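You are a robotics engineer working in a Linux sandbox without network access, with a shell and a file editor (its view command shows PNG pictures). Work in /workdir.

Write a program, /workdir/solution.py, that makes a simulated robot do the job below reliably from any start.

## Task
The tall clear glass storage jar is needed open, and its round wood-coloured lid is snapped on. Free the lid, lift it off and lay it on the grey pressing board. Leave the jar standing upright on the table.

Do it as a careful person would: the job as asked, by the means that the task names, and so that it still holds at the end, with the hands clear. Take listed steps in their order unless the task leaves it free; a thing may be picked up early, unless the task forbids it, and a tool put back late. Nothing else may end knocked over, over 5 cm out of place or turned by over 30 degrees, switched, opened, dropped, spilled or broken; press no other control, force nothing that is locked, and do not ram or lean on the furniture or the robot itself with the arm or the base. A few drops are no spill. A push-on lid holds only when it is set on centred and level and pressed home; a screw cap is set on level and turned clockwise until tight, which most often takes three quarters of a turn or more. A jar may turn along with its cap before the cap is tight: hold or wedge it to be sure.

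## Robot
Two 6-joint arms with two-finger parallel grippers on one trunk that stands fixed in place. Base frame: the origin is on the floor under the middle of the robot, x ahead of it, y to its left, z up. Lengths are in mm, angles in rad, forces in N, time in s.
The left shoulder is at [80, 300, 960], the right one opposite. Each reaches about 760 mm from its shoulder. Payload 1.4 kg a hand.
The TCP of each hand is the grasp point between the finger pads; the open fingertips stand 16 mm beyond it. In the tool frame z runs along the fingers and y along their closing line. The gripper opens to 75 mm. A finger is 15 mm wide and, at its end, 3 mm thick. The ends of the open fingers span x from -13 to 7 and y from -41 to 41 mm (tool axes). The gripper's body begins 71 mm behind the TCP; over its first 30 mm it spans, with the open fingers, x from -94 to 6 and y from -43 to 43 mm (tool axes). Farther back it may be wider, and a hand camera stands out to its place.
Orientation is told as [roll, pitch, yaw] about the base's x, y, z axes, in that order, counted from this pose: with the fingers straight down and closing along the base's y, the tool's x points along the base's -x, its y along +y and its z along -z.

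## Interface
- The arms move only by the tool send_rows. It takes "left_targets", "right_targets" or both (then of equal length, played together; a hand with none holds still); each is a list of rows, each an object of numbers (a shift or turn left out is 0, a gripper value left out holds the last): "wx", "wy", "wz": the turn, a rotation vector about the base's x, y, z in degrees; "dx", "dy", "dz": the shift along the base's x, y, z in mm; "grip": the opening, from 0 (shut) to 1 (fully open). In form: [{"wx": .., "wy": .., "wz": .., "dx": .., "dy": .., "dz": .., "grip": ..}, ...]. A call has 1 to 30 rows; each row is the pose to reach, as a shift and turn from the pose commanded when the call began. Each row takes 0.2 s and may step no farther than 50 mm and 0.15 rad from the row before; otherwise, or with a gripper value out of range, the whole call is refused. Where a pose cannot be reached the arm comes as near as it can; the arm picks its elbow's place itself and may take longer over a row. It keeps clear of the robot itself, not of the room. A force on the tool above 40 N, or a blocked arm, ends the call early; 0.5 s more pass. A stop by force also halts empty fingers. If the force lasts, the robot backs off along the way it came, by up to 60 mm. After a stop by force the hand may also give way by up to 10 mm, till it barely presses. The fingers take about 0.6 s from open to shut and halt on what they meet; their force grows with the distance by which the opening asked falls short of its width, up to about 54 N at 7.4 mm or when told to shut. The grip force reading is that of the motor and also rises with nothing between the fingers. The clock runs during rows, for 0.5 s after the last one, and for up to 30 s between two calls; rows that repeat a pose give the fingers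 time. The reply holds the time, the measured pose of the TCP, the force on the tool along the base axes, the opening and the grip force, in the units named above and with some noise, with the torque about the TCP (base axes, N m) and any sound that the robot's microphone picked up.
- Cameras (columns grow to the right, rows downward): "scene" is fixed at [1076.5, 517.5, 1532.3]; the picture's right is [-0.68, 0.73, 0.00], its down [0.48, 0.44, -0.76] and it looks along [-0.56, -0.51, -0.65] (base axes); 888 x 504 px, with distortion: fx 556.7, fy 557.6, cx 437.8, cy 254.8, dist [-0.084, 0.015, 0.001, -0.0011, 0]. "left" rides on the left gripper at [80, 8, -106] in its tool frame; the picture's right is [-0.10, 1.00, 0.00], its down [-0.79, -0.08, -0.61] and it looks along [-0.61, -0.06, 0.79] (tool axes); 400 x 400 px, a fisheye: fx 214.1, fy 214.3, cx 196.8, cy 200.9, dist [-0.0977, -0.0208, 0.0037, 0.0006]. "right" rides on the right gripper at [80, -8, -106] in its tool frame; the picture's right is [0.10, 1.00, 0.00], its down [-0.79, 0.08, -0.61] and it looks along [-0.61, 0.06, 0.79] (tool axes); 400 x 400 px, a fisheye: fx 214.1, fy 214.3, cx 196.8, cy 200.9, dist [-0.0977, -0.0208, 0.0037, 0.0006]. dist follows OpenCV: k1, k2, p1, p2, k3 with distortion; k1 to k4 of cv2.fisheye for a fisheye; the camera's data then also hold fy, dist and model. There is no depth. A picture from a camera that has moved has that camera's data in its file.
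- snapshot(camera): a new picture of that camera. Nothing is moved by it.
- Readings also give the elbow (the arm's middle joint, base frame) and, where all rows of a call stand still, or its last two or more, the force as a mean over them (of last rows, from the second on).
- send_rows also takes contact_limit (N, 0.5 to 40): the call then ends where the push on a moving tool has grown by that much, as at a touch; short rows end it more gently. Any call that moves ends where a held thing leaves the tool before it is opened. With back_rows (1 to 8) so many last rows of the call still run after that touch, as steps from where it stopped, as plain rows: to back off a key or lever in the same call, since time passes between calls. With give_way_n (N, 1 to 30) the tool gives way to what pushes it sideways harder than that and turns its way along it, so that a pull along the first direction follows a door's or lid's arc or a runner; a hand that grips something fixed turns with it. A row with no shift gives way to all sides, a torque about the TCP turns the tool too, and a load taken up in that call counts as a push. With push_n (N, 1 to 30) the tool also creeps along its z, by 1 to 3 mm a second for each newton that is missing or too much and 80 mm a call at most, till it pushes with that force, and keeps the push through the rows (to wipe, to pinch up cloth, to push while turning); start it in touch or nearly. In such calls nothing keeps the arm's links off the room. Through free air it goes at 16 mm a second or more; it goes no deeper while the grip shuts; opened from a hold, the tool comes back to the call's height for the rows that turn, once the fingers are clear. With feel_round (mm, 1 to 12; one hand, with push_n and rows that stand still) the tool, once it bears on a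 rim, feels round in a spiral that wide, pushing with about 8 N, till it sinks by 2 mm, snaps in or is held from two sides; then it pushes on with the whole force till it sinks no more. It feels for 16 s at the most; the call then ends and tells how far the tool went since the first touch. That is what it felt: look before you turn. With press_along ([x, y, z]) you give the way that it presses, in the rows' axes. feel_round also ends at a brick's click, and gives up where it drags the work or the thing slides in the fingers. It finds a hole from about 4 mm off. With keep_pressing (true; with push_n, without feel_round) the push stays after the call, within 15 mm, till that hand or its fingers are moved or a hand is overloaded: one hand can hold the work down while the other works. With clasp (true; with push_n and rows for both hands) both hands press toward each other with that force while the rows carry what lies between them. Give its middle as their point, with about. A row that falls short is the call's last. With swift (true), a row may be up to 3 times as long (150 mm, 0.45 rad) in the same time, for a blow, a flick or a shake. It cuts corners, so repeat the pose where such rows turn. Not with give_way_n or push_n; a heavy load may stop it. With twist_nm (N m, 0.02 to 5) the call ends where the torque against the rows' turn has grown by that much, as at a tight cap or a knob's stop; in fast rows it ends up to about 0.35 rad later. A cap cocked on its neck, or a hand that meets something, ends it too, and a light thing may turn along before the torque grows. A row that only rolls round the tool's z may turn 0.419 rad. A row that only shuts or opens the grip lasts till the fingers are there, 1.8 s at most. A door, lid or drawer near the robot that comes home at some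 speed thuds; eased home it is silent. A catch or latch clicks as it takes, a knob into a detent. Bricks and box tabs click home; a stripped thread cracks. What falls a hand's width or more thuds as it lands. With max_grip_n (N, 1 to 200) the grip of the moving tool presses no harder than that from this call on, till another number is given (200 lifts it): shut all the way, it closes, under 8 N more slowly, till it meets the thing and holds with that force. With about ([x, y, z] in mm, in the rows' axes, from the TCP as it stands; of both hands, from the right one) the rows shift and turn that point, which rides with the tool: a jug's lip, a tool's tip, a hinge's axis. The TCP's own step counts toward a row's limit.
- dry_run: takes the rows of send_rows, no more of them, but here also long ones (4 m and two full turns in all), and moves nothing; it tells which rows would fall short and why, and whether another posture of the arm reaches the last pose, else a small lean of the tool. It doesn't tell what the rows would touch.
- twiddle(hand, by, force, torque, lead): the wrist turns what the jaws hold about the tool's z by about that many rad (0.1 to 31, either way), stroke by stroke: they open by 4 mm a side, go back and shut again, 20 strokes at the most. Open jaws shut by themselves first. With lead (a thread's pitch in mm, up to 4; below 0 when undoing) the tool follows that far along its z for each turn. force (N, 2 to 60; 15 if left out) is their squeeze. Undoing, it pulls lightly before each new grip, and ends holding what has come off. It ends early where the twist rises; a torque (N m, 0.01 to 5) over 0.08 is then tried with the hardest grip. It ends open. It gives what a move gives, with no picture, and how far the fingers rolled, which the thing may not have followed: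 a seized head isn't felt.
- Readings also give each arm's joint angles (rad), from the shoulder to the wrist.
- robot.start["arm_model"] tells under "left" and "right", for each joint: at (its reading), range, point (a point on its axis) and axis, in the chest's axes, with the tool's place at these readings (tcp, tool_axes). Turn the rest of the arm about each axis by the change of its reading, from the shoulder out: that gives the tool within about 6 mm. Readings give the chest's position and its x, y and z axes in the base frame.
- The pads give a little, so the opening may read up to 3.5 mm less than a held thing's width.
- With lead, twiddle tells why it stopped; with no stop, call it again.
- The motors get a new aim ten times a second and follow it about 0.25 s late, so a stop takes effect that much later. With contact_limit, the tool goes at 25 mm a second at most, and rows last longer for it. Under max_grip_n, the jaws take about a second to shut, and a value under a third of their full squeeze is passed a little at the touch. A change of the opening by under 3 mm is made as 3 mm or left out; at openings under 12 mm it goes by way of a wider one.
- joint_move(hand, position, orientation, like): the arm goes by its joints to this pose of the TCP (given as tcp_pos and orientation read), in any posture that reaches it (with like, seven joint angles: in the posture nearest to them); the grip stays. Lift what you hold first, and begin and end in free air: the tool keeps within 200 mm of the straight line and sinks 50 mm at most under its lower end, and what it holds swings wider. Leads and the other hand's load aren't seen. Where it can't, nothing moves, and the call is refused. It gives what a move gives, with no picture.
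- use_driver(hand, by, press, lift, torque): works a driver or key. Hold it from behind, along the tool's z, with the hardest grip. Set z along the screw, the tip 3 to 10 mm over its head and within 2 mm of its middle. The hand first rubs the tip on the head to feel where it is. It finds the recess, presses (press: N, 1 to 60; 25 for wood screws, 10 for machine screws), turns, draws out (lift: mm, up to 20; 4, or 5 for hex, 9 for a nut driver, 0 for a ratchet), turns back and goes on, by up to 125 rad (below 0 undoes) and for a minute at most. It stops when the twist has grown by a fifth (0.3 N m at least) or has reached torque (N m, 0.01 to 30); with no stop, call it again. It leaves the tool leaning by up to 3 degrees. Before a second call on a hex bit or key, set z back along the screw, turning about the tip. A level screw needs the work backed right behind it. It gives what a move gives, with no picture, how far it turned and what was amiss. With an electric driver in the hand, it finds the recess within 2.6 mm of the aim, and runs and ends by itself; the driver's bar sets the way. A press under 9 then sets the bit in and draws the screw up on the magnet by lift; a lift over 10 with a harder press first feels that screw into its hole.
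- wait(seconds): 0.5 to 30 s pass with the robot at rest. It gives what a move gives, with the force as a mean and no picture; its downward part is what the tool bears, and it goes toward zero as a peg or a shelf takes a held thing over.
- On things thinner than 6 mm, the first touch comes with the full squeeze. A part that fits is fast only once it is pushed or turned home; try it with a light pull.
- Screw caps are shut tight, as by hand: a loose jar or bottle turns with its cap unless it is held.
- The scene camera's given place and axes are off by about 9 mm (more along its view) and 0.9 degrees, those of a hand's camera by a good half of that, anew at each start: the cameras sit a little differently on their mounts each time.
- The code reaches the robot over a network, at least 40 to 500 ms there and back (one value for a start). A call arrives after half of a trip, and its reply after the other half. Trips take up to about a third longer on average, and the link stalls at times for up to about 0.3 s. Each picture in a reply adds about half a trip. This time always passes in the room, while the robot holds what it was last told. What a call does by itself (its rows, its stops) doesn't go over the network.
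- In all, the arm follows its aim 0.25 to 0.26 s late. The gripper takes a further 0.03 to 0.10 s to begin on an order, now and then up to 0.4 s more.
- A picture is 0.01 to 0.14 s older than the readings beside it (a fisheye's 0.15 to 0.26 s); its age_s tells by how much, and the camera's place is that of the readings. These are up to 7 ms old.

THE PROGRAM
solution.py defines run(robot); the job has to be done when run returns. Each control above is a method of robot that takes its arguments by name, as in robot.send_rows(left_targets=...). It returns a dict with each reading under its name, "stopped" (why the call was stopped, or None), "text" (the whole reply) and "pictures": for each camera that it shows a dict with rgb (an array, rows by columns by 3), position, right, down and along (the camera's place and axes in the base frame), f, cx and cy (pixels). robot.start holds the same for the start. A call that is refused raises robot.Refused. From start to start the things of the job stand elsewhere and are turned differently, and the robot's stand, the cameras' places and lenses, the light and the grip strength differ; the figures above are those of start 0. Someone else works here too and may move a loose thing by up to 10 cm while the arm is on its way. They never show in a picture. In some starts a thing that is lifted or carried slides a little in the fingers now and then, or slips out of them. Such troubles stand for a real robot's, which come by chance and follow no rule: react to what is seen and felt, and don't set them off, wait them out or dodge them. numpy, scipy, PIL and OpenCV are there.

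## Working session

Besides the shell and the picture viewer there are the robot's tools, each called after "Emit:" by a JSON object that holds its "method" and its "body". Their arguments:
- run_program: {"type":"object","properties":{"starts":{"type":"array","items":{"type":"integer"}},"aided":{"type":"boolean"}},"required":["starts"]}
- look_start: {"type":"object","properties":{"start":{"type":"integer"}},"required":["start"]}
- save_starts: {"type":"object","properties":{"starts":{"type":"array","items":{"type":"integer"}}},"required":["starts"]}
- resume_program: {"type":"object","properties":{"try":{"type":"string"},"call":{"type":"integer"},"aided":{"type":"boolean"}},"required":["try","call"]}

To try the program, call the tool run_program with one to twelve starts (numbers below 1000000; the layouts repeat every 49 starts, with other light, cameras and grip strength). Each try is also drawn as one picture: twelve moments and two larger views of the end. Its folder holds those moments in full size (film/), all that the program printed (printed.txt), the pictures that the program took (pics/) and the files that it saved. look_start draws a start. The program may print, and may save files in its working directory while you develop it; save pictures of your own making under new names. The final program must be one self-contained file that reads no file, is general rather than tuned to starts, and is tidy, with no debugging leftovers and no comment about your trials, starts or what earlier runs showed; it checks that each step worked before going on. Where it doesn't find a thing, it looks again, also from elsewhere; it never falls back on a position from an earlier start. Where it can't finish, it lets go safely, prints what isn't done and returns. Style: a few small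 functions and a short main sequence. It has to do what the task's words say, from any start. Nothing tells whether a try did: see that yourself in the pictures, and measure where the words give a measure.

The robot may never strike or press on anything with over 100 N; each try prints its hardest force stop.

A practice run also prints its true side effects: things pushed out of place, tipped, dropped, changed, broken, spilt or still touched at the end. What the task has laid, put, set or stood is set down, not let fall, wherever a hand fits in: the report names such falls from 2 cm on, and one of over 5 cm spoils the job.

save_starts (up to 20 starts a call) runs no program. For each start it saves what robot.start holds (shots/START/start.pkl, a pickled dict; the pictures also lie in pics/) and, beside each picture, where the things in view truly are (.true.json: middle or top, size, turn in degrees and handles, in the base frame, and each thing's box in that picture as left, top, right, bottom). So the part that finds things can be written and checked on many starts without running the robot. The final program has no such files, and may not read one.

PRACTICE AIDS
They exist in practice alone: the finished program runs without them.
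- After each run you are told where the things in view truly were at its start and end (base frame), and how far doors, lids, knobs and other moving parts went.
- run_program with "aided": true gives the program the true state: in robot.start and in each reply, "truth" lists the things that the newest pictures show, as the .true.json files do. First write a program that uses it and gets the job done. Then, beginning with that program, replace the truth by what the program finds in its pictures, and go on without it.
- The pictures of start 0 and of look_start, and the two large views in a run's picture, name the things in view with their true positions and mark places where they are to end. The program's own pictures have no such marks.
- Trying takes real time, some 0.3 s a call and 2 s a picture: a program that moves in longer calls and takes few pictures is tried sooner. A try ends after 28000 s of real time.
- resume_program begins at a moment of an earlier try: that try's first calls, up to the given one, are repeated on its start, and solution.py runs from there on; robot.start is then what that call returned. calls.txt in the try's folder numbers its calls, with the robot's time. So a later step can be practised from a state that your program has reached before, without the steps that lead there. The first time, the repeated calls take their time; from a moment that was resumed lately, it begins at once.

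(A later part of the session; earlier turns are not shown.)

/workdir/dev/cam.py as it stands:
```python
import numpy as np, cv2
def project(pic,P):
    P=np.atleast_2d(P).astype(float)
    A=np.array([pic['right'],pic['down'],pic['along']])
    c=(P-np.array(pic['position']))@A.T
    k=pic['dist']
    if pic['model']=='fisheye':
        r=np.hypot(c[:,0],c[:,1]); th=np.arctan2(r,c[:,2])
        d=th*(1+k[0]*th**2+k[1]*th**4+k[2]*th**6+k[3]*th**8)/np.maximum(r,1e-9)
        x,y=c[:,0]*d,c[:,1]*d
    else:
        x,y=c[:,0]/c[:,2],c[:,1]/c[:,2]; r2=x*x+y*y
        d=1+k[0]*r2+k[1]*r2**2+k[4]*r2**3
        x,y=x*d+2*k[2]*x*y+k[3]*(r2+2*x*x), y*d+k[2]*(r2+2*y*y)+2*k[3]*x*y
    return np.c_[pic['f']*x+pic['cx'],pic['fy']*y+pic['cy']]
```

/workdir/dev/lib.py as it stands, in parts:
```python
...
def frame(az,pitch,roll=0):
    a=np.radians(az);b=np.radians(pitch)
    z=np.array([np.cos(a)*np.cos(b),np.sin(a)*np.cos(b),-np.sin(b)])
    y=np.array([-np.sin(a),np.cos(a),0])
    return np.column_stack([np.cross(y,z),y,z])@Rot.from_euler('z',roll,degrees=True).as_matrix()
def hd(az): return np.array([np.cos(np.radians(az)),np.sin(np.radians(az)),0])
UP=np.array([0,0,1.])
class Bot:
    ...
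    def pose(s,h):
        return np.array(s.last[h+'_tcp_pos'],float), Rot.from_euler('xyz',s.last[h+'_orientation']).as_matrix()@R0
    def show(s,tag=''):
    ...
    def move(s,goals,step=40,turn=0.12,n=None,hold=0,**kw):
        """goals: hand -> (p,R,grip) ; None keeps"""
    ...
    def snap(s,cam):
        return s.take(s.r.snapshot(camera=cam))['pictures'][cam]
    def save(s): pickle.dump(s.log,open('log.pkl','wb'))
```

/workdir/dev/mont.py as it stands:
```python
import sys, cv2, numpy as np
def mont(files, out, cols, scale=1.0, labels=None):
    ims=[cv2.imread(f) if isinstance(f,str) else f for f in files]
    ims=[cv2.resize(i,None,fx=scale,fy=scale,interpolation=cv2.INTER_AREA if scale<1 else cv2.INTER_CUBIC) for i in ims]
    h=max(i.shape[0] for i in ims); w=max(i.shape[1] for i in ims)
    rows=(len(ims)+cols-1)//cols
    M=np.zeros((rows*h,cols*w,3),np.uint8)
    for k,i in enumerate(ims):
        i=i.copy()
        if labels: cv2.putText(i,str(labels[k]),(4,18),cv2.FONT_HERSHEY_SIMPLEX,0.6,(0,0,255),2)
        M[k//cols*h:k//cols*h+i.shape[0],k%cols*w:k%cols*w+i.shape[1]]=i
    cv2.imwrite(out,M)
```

View /workdir/dev/m0.png

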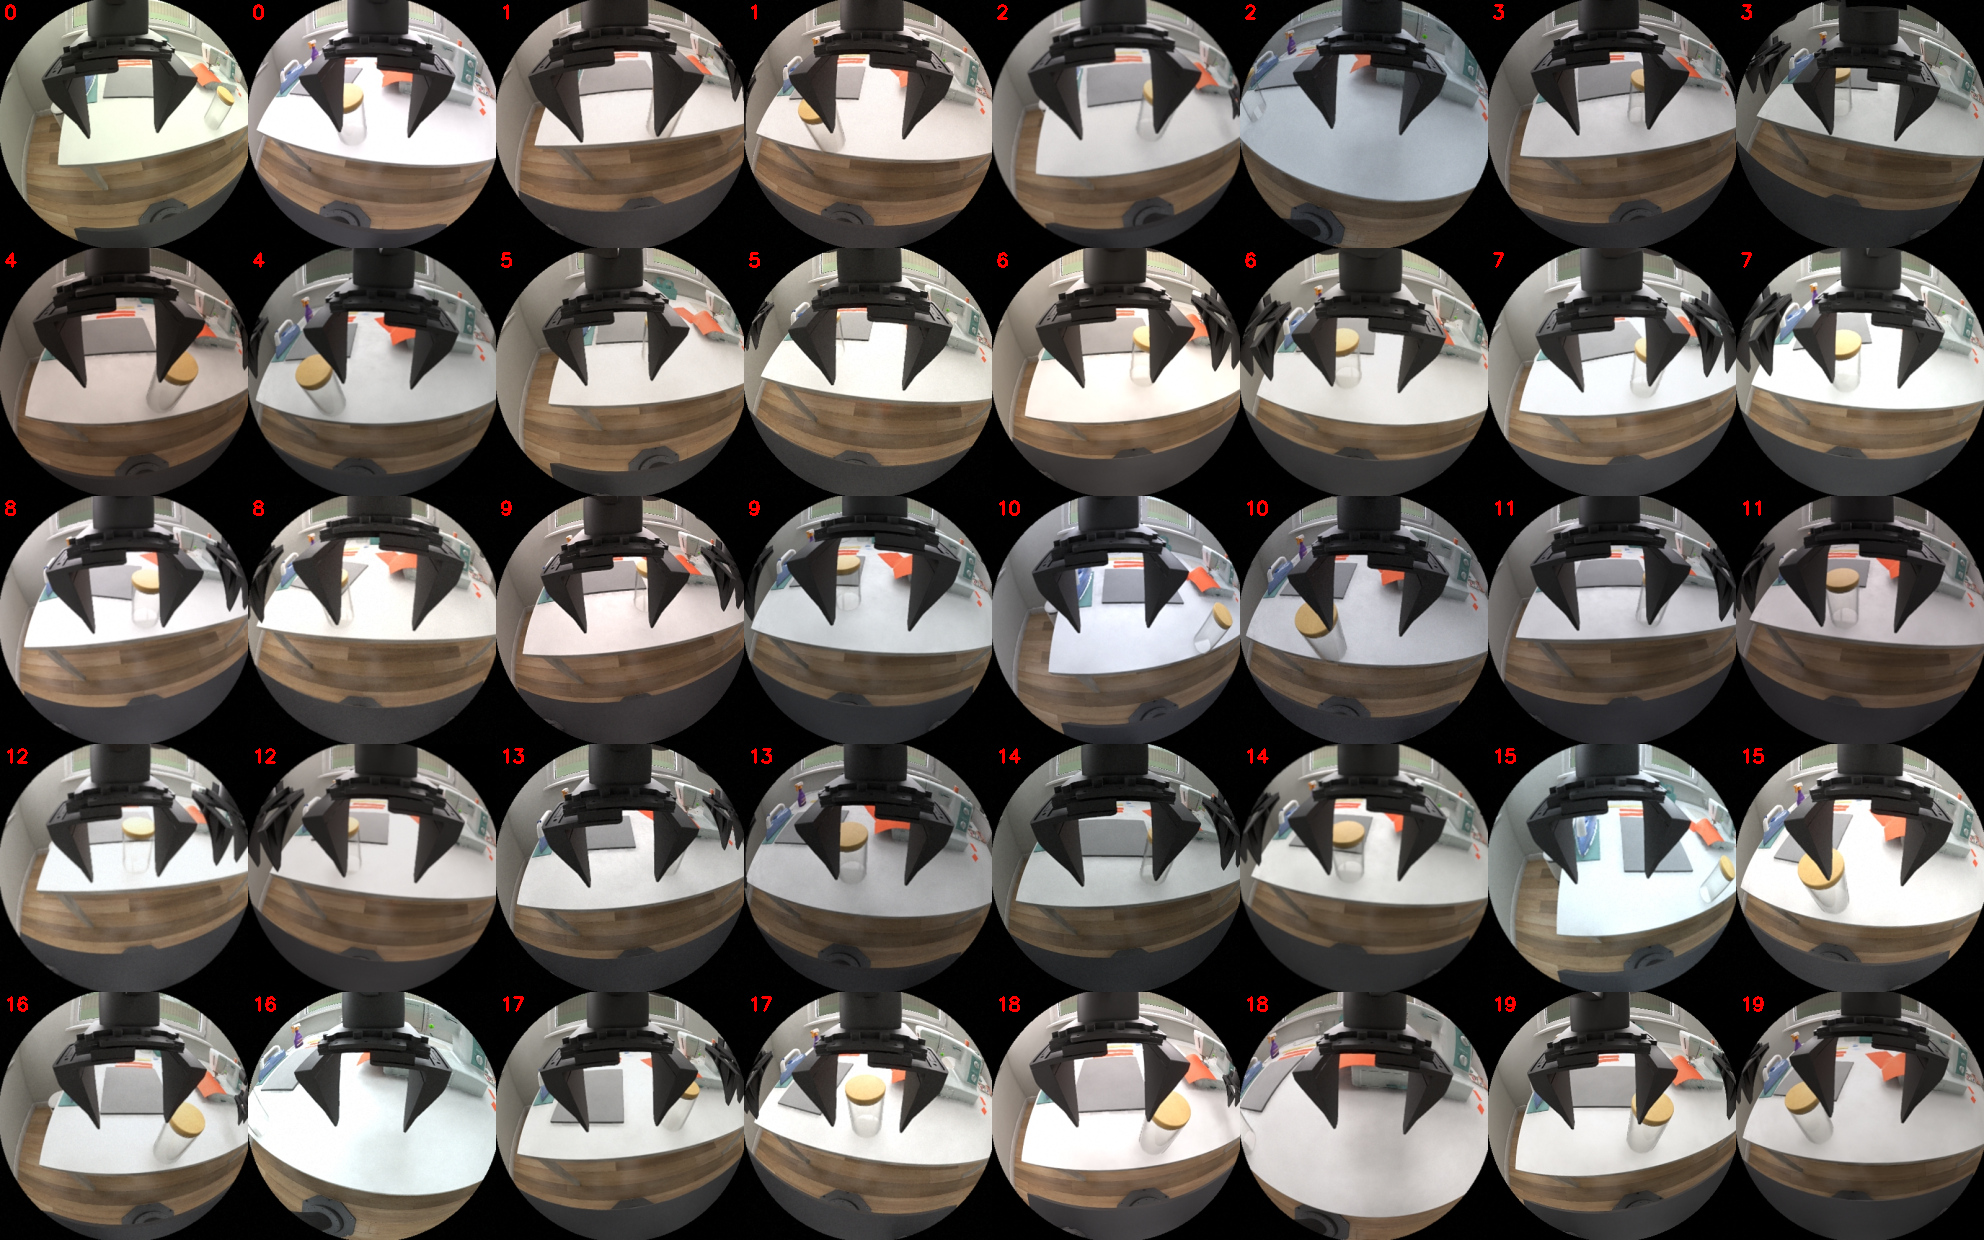

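```bash
cd /workdir; cat > dev/col.py <<'E'
import sys; sys.path.insert(0,'/workdir/dev')
import pickle,json,numpy as np,cv2
from cam import project
from scipy.spatial.transform import Rotation as Rot
np.set_printoptions(precision=2,suppress=True,linewidth=170)
R0=np.diag([-1.,1,-1])
for i in range(0,49):
    d=pickle.load(open(f'shots/{i}/start.pkl','rb'))
    t={x['name']:x for x in json.load(open(f'shots/{i}/pics/000_scene.true.json'))['things']}
    p=d['pictures']['scene']; b=t['lid']['box']; rgb=p['rgb'].astype(float)
    cx=(b[0]+b[2])//2; cy=int(b[1]*.6+b[3]*.4)
    lid=np.median(rgb[cy-3:cy+4,cx-6:cx+7].reshape(-1,3),0)
    L=np.array(t['lid']['centre'])+[0,0,12.5]
    e=project(p,L)[0]-[cx,cy]
    u,v=project(p,np.array(t['pressing board']['top'])+[-60,-60,0])[0].astype(int)
    bd=np.median(rgb[v-3:v+4,u-6:u+7].reshape(-1,3),0)
    g=rgb.min(2); w=np.median(rgb[g>=np.percentile(g,80)],0)
    s=''
    for h in ('left','right'):
        q=d['pictures'][h]; R=Rot.from_euler('xyz',d[h+'_orientation']).as_matrix()@R0
        s+=' cam'+str(np.round(R.T@(q['position']-d[h+'_tcp_pos']),1))+' f%d'%q['f']
    print(i,'lid',lid,'wb',lid/w,'board',bd/w,'white',w,e.round(),s)
E
python3 dev/col.py
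```

```text
0 lid [221. 184. 123.] wb [0.98 0.83 0.54] board [0.68 0.68 0.7 ] white [226. 223. 227.] [-3.  7.]  cam[  79.3    7.1 -106.8] f214 cam[  78.8   -7.3 -105.9] f214
1 lid [225. 178. 110.] wb [1.   0.83 0.53] board [0.68 0.68 0.68] white [224. 214. 208.] [ 1. -4.]  cam[  79.2    7.9 -106.8] f214 cam[  80.    -8.1 -105.8] f214
2 lid [215. 182. 125.] wb [0.98 0.82 0.53] board [0.67 0.68 0.69] white [220. 223. 236.] [7. 9.]  cam[  79.5    8.5 -106.8] f214 cam[  79.8   -8.2 -105.6] f214
3 lid [194. 162. 102.] wb [1.01 0.84 0.53] board [0.67 0.68 0.68] white [192. 194. 193.] [-5. -2.]  cam[  79.8    7.9 -106.6] f214 cam[  79.1   -8.4 -105.3] f214
4 lid [208. 179. 116.] wb [0.99 0.82 0.53] board [0.69 0.69 0.7 ] white [210. 218. 220.] [ -5. -10.]  cam[  79.5    7.3 -107. ] f214 cam[  78.9   -7.5 -105.8] f214
5 lid [255. 213. 131.] wb [1.   0.84 0.52] board [0.69 0.67 0.66] white [255. 254. 250.] [-1.  4.]  cam[  80.2    7.9 -106.7] f214 cam[  79.8   -8.  -105.6] f214
6 lid [195. 162.  98.] wb [0.96 0.8  0.5 ] board [0.66 0.66 0.66] white [203. 203. 196.] [-6. -9.]  cam[  79.8    8.  -106.4] f214 cam[  79.6   -8.3 -106.1] f214
7 lid [178. 149.  92.] wb [0.94 0.78 0.48] board [0.65 0.65 0.66] white [189. 191. 190.] [ 1. -6.]  cam[  79.3    8.2 -106.7] f214 cam[  80.1   -7.6 -105.6] f214
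8 lid [241. 193. 123.] wb [0.98 0.82 0.53] board [0.68 0.68 0.68] white [245. 236. 233.] [-5. -1.]  cam[  79.5    7.8 -106.6] f214 cam[  80.    -7.7 -105.9] f214
9 lid [202. 168. 106.] wb [1.01 0.84 0.54] board [0.67 0.67 0.68] white [200. 199. 197.] [ 9. -3.]  cam[  79.6    7.5 -106.8] f214 cam[  79.4   -7.9 -105.9] f214
10 lid [205. 173. 118.] wb [0.98 0.82 0.54] board [0.67 0.67 0.68] white [209. 211. 218.] [-5. -4.]  cam[  79.7    7.4 -106.8] f214 cam[  79.3   -8.  -105.8] f214
11 lid [214. 176. 117.] wb [0.98 0.81 0.51] board [0.67 0.67 0.68] white [219. 218. 229.] [ 2. -4.]  cam[  79.6    7.5 -106.9] f214 cam[  79.3   -8.  -106. ] f214
12 lid [226. 185. 120.] wb [1.01 0.85 0.56] board [0.72 0.72 0.72] white [223. 217. 213.] [-7. -3.]  cam[  79.4    8.1 -106.6] f214 cam[  79.9   -7.7 -106.1] f214
13 lid [175. 150.  96.] wb [0.95 0.79 0.49] board [0.64 0.64 0.65] white [184. 191. 194.] [-2. -4.]  cam[  80.     8.3 -107. ] f214 cam[  79.5   -8.6 -105.8] f214
14 lid [208. 173. 107.] wb [0.99 0.82 0.51] board [0.68 0.68 0.68] white [211. 212. 208.] [-5. -5.]  cam[  79.1    8.1 -106.7] f214 cam[  79.9   -7.7 -105.7] f214
15 lid [193. 168. 110.] wb [0.99 0.82 0.53] board [0.68 0.69 0.69] white [195. 204. 206.] [-2. -4.]  cam[  79.3    8.1 -106.5] f214 cam[  80.    -7.3 -106. ] f214
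16 lid [228. 185. 117.] wb [0.98 0.81 0.53] board [0.67 0.66 0.67] white [233. 228. 222.] [-5. -5.]  cam[  79.1    7.6 -106.7] f214 cam[  79.    -7.4 -105.9] f214
17 lid [255. 199. 116.] wb [1.   0.81 0.51] board [0.69 0.64 0.64] white [255. 247. 229.] [5. 8.]  cam[  80.1    7.6 -106.7] f214 cam[  79.4   -8.4 -106.1] f214
18 lid [218. 166. 101.] wb [0.95 0.79 0.5 ] board [0.64 0.65 0.65] white [230. 209. 204.] [-2. -1.]  cam[  80.     7.5 -106.8] f214 cam[  79.3   -8.4 -105.8] f214
19 lid [225. 189. 120.] wb [0.99 0.83 0.54] board [0.69 0.68 0.69] white [227. 227. 223.] [ 3. -6.]  cam[  79.2    7.3 -107. ] f214 cam[  79.8   -7.2 -105.9] f214
20 lid [216. 185. 122.] wb [1.01 0.84 0.54] board [0.65 0.66 0.67] white [214. 220. 226.] [-4.  1.]  cam[  79.8    7.7 -106.7] f214 cam[  79.3   -7.7 -105.9] f214
21 lid [244. 195. 120.] wb [0.99 0.83 0.54] board [0.71 0.71 0.71] white [247. 235. 224.] [ 2. -2.]  cam[  79.     8.  -106.8] f214 cam[  80.1   -7.9 -105.8] f214
22 lid [211. 177. 115.] wb [1.01 0.85 0.55] board [0.67 0.68 0.68] white [208. 208. 209.] [ -1. -11.]  cam[  79.     7.9 -107.1] f214 cam[  80.2   -7.5 -105.5] f214
23 lid [209. 173. 111.] wb [1.02 0.85 0.54] board [0.67 0.67 0.68] white [205. 204. 206.] [-2.  3.]  cam[  79.2    7.4 -107. ] f214 cam[  79.6   -7.1 -105.5] f214
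24 lid [201. 167. 104.] wb [0.98 0.82 0.51] board [0.65 0.65 0.66] white [205. 204. 202.] [-9.  1.]  cam[  80.     7.8 -106.7] f214 cam[  79.5   -8.1 -105.9] f214
25 lid [255. 217. 136.] wb [1.   0.85 0.54] board [0.76 0.71 0.7 ] white [255. 254. 252.] [ 1. -3.]  cam[  79.5    8.5 -106.9] f214 cam[  79.8   -7.9 -105.7] f214
26 lid [212. 171. 109.] wb [1.02 0.85 0.54] board [0.66 0.67 0.67] white [208. 201. 201.] [-10.  -4.]  cam[  79.9    8.  -107. ] f214 cam[  79.5   -8.1 -106. ] f214
27 lid [220. 177. 120.] wb [0.99 0.83 0.56] board [0.65 0.64 0.65] white [223. 213. 213.] [-4.  4.]  cam[  80.2    7.7 -106.9] f214 cam[  79.2   -8.  -105.8] f214
28 lid [210. 171. 112.] wb [0.97 0.81 0.53] board [0.69 0.69 0.69] white [216. 210. 213.] [-6.  9.]  cam[  80.     7.6 -106.9] f214 cam[  79.5   -8.4 -105.9] f214
29 lid [222. 186. 121.] wb [1.   0.83 0.54] board [0.67 0.67 0.68] white [222. 224. 226.] [7. 7.]  cam[  79.4    7.3 -106.9] f214 cam[  79.2   -7.8 -105.8] f214
30 lid [206. 158.  96.] wb [1.02 0.84 0.53] board [0.66 0.66 0.66] white [202. 187. 182.] [-3. -6.]  cam[  79.7    7.8 -106.7] f214 cam[  78.9   -8.1 -105.8] f214
31 lid [236. 192. 116.] wb [0.96 0.8  0.51] board [0.67 0.67 0.67] white [246. 239. 228.] [ 6. -4.]  cam[  79.8    7.6 -106.6] f214 cam[  79.2   -8.2 -105.6] f214
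32 lid [228. 173. 105.] wb [0.96 0.79 0.5 ] board [0.67 0.67 0.67] white [238. 218. 208.] [-9. -6.]  cam[  79.6    7.3 -107. ] f214 cam[  78.9   -7.4 -105.7] f214
33 lid [207. 167. 107.] wb [1.01 0.84 0.54] board [0.67 0.67 0.68] white [204. 199. 199.] [4. 6.]  cam[  79.8    7.6 -107. ] f214 cam[  79.2   -8.1 -105.6] f214
34 lid [224. 168.  98.] wb [1.01 0.84 0.54] board [0.67 0.67 0.68] white [221. 200. 182.] [ 4. -3.]  cam[  79.5    7.4 -106.8] f214 cam[  79.3   -7.5 -105.6] f214
35 lid [215. 176. 109.] wb [0.96 0.8  0.5 ] board [0.67 0.67 0.67] white [223. 221. 219.] [-4. -4.]  cam[  79.4    7.6 -106.7] f214 cam[  78.9   -7.3 -105.9] f214
36 lid [255. 203. 132.] wb [1.   0.83 0.54] board [0.71 0.69 0.7 ] white [254. 246. 243.] [ 4. -3.]  cam[  80.     7.5 -106.7] f214 cam[  78.9   -7.9 -105.8] f214
37 lid [248. 197. 124.] wb [1.   0.83 0.54] board [0.68 0.68 0.69] white [249. 236. 229.] [ 1. -5.]  cam[  79.2    7.3 -107. ] f214 cam[  79.2   -7.4 -105.8] f214
38 lid [208. 167. 109.] wb [0.95 0.8  0.51] board [0.66 0.66 0.67] white [218. 209. 212.] [14. 13.]  cam[  79.6    7.9 -106.7] f214 cam[  79.7   -7.9 -105.7] f214
39 lid [222. 187. 121.] wb [0.95 0.79 0.51] board [0.64 0.64 0.65] white [234. 236. 239.] [-6. -2.]  cam[  79.9    7.6 -106.7] f214 cam[  79.2   -7.9 -105.9] f214
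40 lid [228. 181. 116.] wb [0.93 0.77 0.49] board [0.7  0.69 0.7 ] white [244. 235. 236.] [  4. -12.]  cam[  79.8    8.1 -106.9] f214 cam[  78.6   -8.  -104.4] f214
41 lid [195. 160. 100.] wb [0.96 0.8  0.5 ] board [0.64 0.64 0.64] white [203. 201. 199.] [-5.  2.]  cam[  79.7    7.4 -106.7] f214 cam[  79.4   -7.9 -106.1] f214
42 lid [220. 179. 108.] wb [0.98 0.81 0.51] board [0.67 0.66 0.67] white [224. 220. 213.] [1. 1.]  cam[  79.8    7.5 -106.9] f214 cam[  78.8   -7.6 -106.1] f214
43 lid [201. 163. 103.] wb [1.02 0.84 0.54] board [0.68 0.69 0.69] white [198. 193. 191.] [7. 3.]  cam[  79.5    7.9 -106.7] f214 cam[  79.3   -7.1 -105.8] f214
44 lid [190. 150.  92.] wb [0.98 0.81 0.51] board [0.65 0.65 0.66] white [194. 185. 182.] [-2.  4.]  cam[  78.9    7.9 -106.9] f214 cam[  79.2   -7.4 -105.8] f214
45 lid [192. 162. 105.] wb [0.97 0.81 0.51] board [0.7  0.69 0.7 ] white [197. 201. 204.] [ 2. -3.]  cam[  79.1    7.8 -106.6] f214 cam[  79.5   -7.4 -105.8] f214
46 lid [210. 172. 107.] wb [1.   0.83 0.53] board [0.66 0.66 0.66] white [209. 206. 202.] [ 4. 11.]  cam[  78.9    7.8 -106.6] f214 cam[  79.6   -7.4 -105.9] f214
47 lid [205. 163. 100.] wb [0.95 0.78 0.49] board [0.65 0.65 0.66] white [216. 208. 205.] [-2.  0.]  cam[  79.7    8.2 -106.9] f214 cam[  80.1   -8.2 -105.7] f214
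48 lid [201. 168. 106.] wb [0.95 0.79 0.5 ] board [0.65 0.66 0.66] white [211. 213. 212.] [ -3. -13.]  cam[  79.8    7.4 -106.8] f214 cam[  79.2   -8.5 -105.8] f214
```

```bash
cd /workdir; cat > dev/tips.py <<'E'
import sys; sys.path.insert(0,'/workdir/dev')
import pickle,json,numpy as np,cv2
from cam import project
from mont import mont
from scipy.optimize import least_squares
from scipy.spatial.transform import Rotation as Rot
np.set_printoptions(precision=1,suppress=True,linewidth=170)
R0=np.diag([-1.,1,-1])
ims=[];out=[]
for i in range(0,49):
    d=pickle.load(open(f'shots/{i}/start.pkl','rb'))
    for h in ('left','right'):
        q=d['pictures'][h]; R=Rot.from_euler('xyz',d[h+'_orientation']).as_matrix()@R0; p=np.array(d[h+'_tcp_pos'])
        T=np.array([[7,-38,16],[7,38,16.]])
        uv=project(q,p+T@R.T)
        g=cv2.GaussianBlur(q['rgb'].max(2),(0,0),0.6).astype(float)
        got=[]
        for u,v in uv.round().astype(int):
            w=g[v-25:v+35,u-25:u+26]
            dark=np.percentile(w[-8:],15); bg=np.median(w[:10])
            m=(w<(dark+bg)/2).astype(np.uint8)
            n,lab,st,_=cv2.connectedComponentsWithStats(m)
            k=np.bincount(lab[-1][lab[-1]>0]).argmax()
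            r,c=np.nonzero(lab==k); top=r.min()
            got.append([c[r<=top+1].mean()+u-25,top+v-25])
        got=np.array(got)
        s=least_squares(lambda x:(project(q,p+(T+x)@R.T)-got).ravel(),np.zeros(3))
        out.append(np.r_[s.x,s.fun])
        im=cv2.resize(q['rgb'][150:230,110:290,::-1],None,fx=2,fy=2,interpolation=cv2.INTER_CUBIC)
        for a in got: cv2.circle(im,tuple(((a-[110,150])*2+.5).round().astype(int)),2,(0,0,255),-1)
        for a in uv: cv2.circle(im,tuple(((a-[110,150])*2+.5).round().astype(int)),2,(0,255,0),-1)
        ims.append(im)
out=np.array(out); print(out[:20]); print(np.median(out,0),out.mean(0),out.std(0),np.abs(out).max(0))
mont(ims[:50],'dev/m0.png',5)
E
python3 dev/tips.py
```

```text
[[ -3.1   2.3  -3.   -0.   -0.    0.    0. ]
 [ -3.2  -0.6  -3.9   0.   -0.6  -0.1   0.6]
 [  8.1   3.2 -14.8   0.    0.1  -0.   -0.1]
 [  2.6   1.5  -7.7  -0.    0.    0.   -0. ]
 [  6.6   0.1 -15.3   0.    0.2  -0.   -0.2]
 [ -5.7  -0.5  -4.4  -0.    0.6   0.1  -0.6]
 [ -2.6   0.2  -8.6  -0.   -0.5   0.    0.4]
 [ -5.6  -2.    6.2  -0.    0.6   0.1  -0.6]
 [  5.6   3.7 -13.8   0.    0.3  -0.   -0.3]
 [ -1.8  -3.9   0.3  -0.    0.4   0.   -0.5]
 [ -6.5   3.    2.1   0.    0.3  -0.   -0.3]
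 [  4.7   0.7  -5.8   0.1  -1.   -0.1   1. ]
 [  0.3  -0.1  -3.6   0.1   0.7  -0.   -0.7]
 [  1.2  -0.6   3.8  -0.    0.9   0.1  -0.9]
 [  1.3  -2.4   2.8  -0.   -0.4   0.    0.4]
 [ -2.3  -4.4   2.9  -0.    0.    0.   -0. ]
 [ -2.5  -3.4  -7.5  -0.1  -0.8   0.    0.7]
 [  2.9  -2.2 -19.1   0.   -0.4  -0.    0.5]
 [ -6.3   3.    0.   -0.   -0.1   0.    0.1]
 [  3.6  -1.5 -18.9   0.   -0.6  -0.1   0.6]]
[ 2.  -0.6 -6.2  0.  -0.1 -0.   0.1] [ 1.6 -0.4 -6.4  0.  -0.2 -0.   0.3] [5.2 3.3 6.  0.1 1.4 0.2 1.4] [17.9  9.  25.7  0.5 11.   1.5 11.5]
```

View /workdir/dev/m0.png

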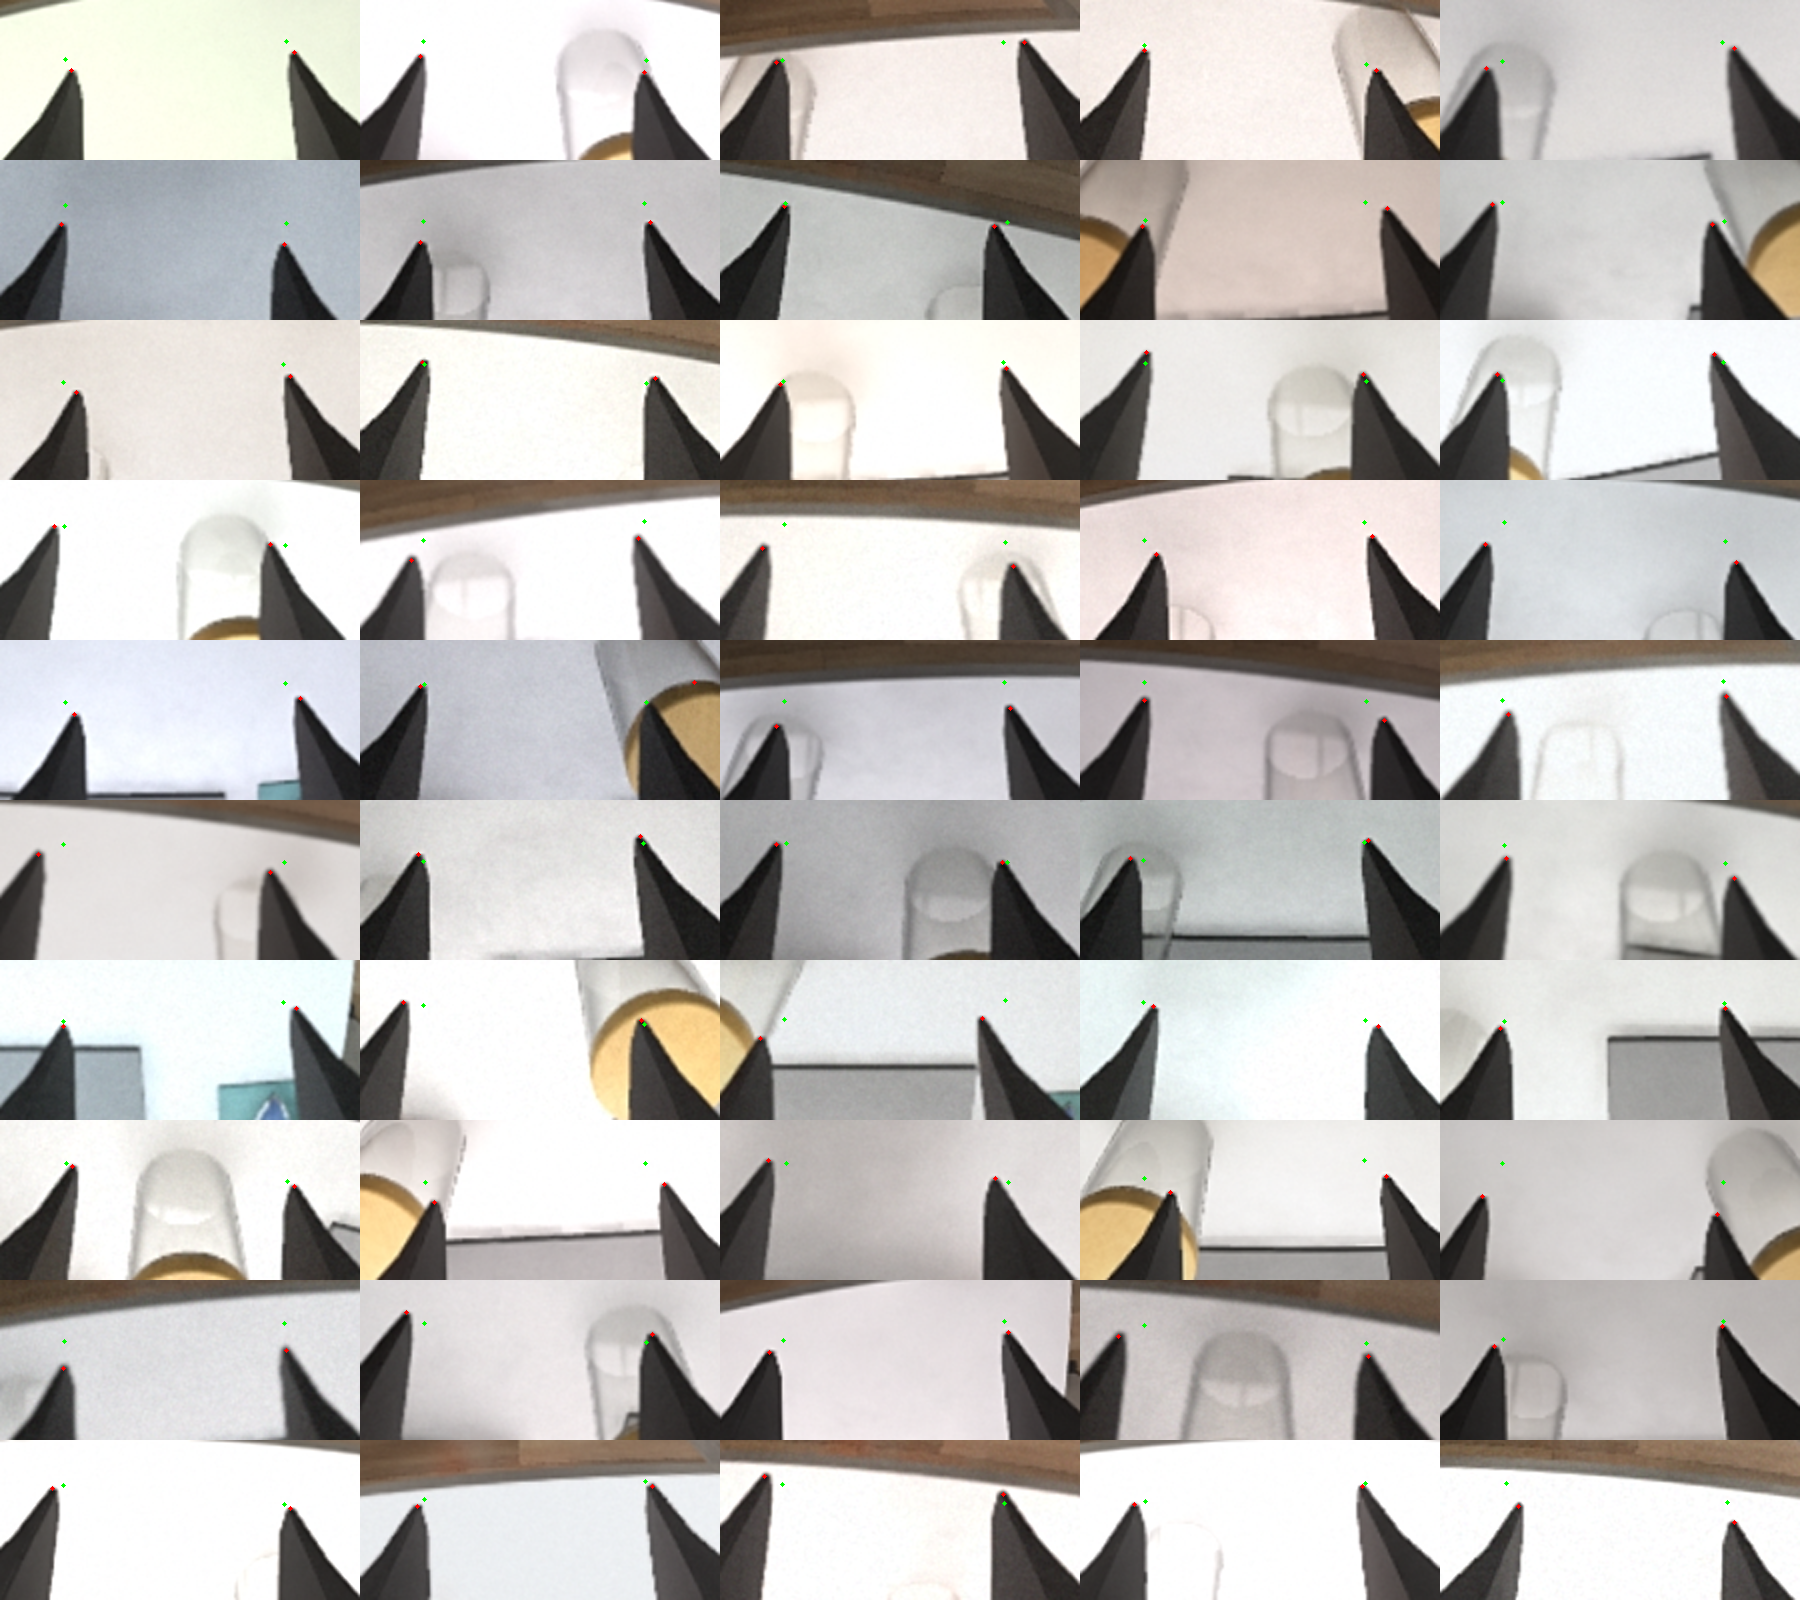

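```bash
cd /workdir; cat > dev/e4.py <<'E'
TIP=np.array([7,0,15.])
def run(robot):
    b=Bot(robot)
    A={'left':-70,'right':70}
    def both(back,up,**kw):
        J=np.array(b.truth['lid']['centre']); J[2]=921
        g={}
        for h in A:
            R=frame(A[h],32); g[h]=(J-(33+back)*hd(A[h])+up*UP-R@TIP,R)
        b.move(g,**kw)
    b.move({h:(np.r_[b.pose(h)[0][:2],1025],None) for h in A})
    both(50,85); b.show('look')
    for c in ('left','right','scene'): b.snap(c)
    both(50,85)
    both(45,0); both(22,0,step=10); b.show('near')
    for c in ('left','right'): b.snap(c)
    both(50,0); both(70,100)
    b.move({'right':(np.array([300,-300,1050.]),frame(20,60))})
    J=np.array(b.truth['lid']['centre']); J[2]=927
    az=np.degrees(np.arctan2(J[1]-300,J[0]-60))+25
    b.move({'left':(J-110*hd(az)+[0,0,90],frame(az,25,90))}); b.show('pinch above')
    b.snap('left')
    b.move({'left':(J-110*hd(az)+[0,0,10],frame(az,12,90))}); b.show('pinch near')
    b.snap('left'); b.snap('scene')
    b.move({'left':(J-145*hd(az)+[0,0,10],frame(az,12,90))}); b.show('pinch back')
    b.save()
E
cat dev/lib.py dev/e4.py > solution.py
```

```text
(no output)
```

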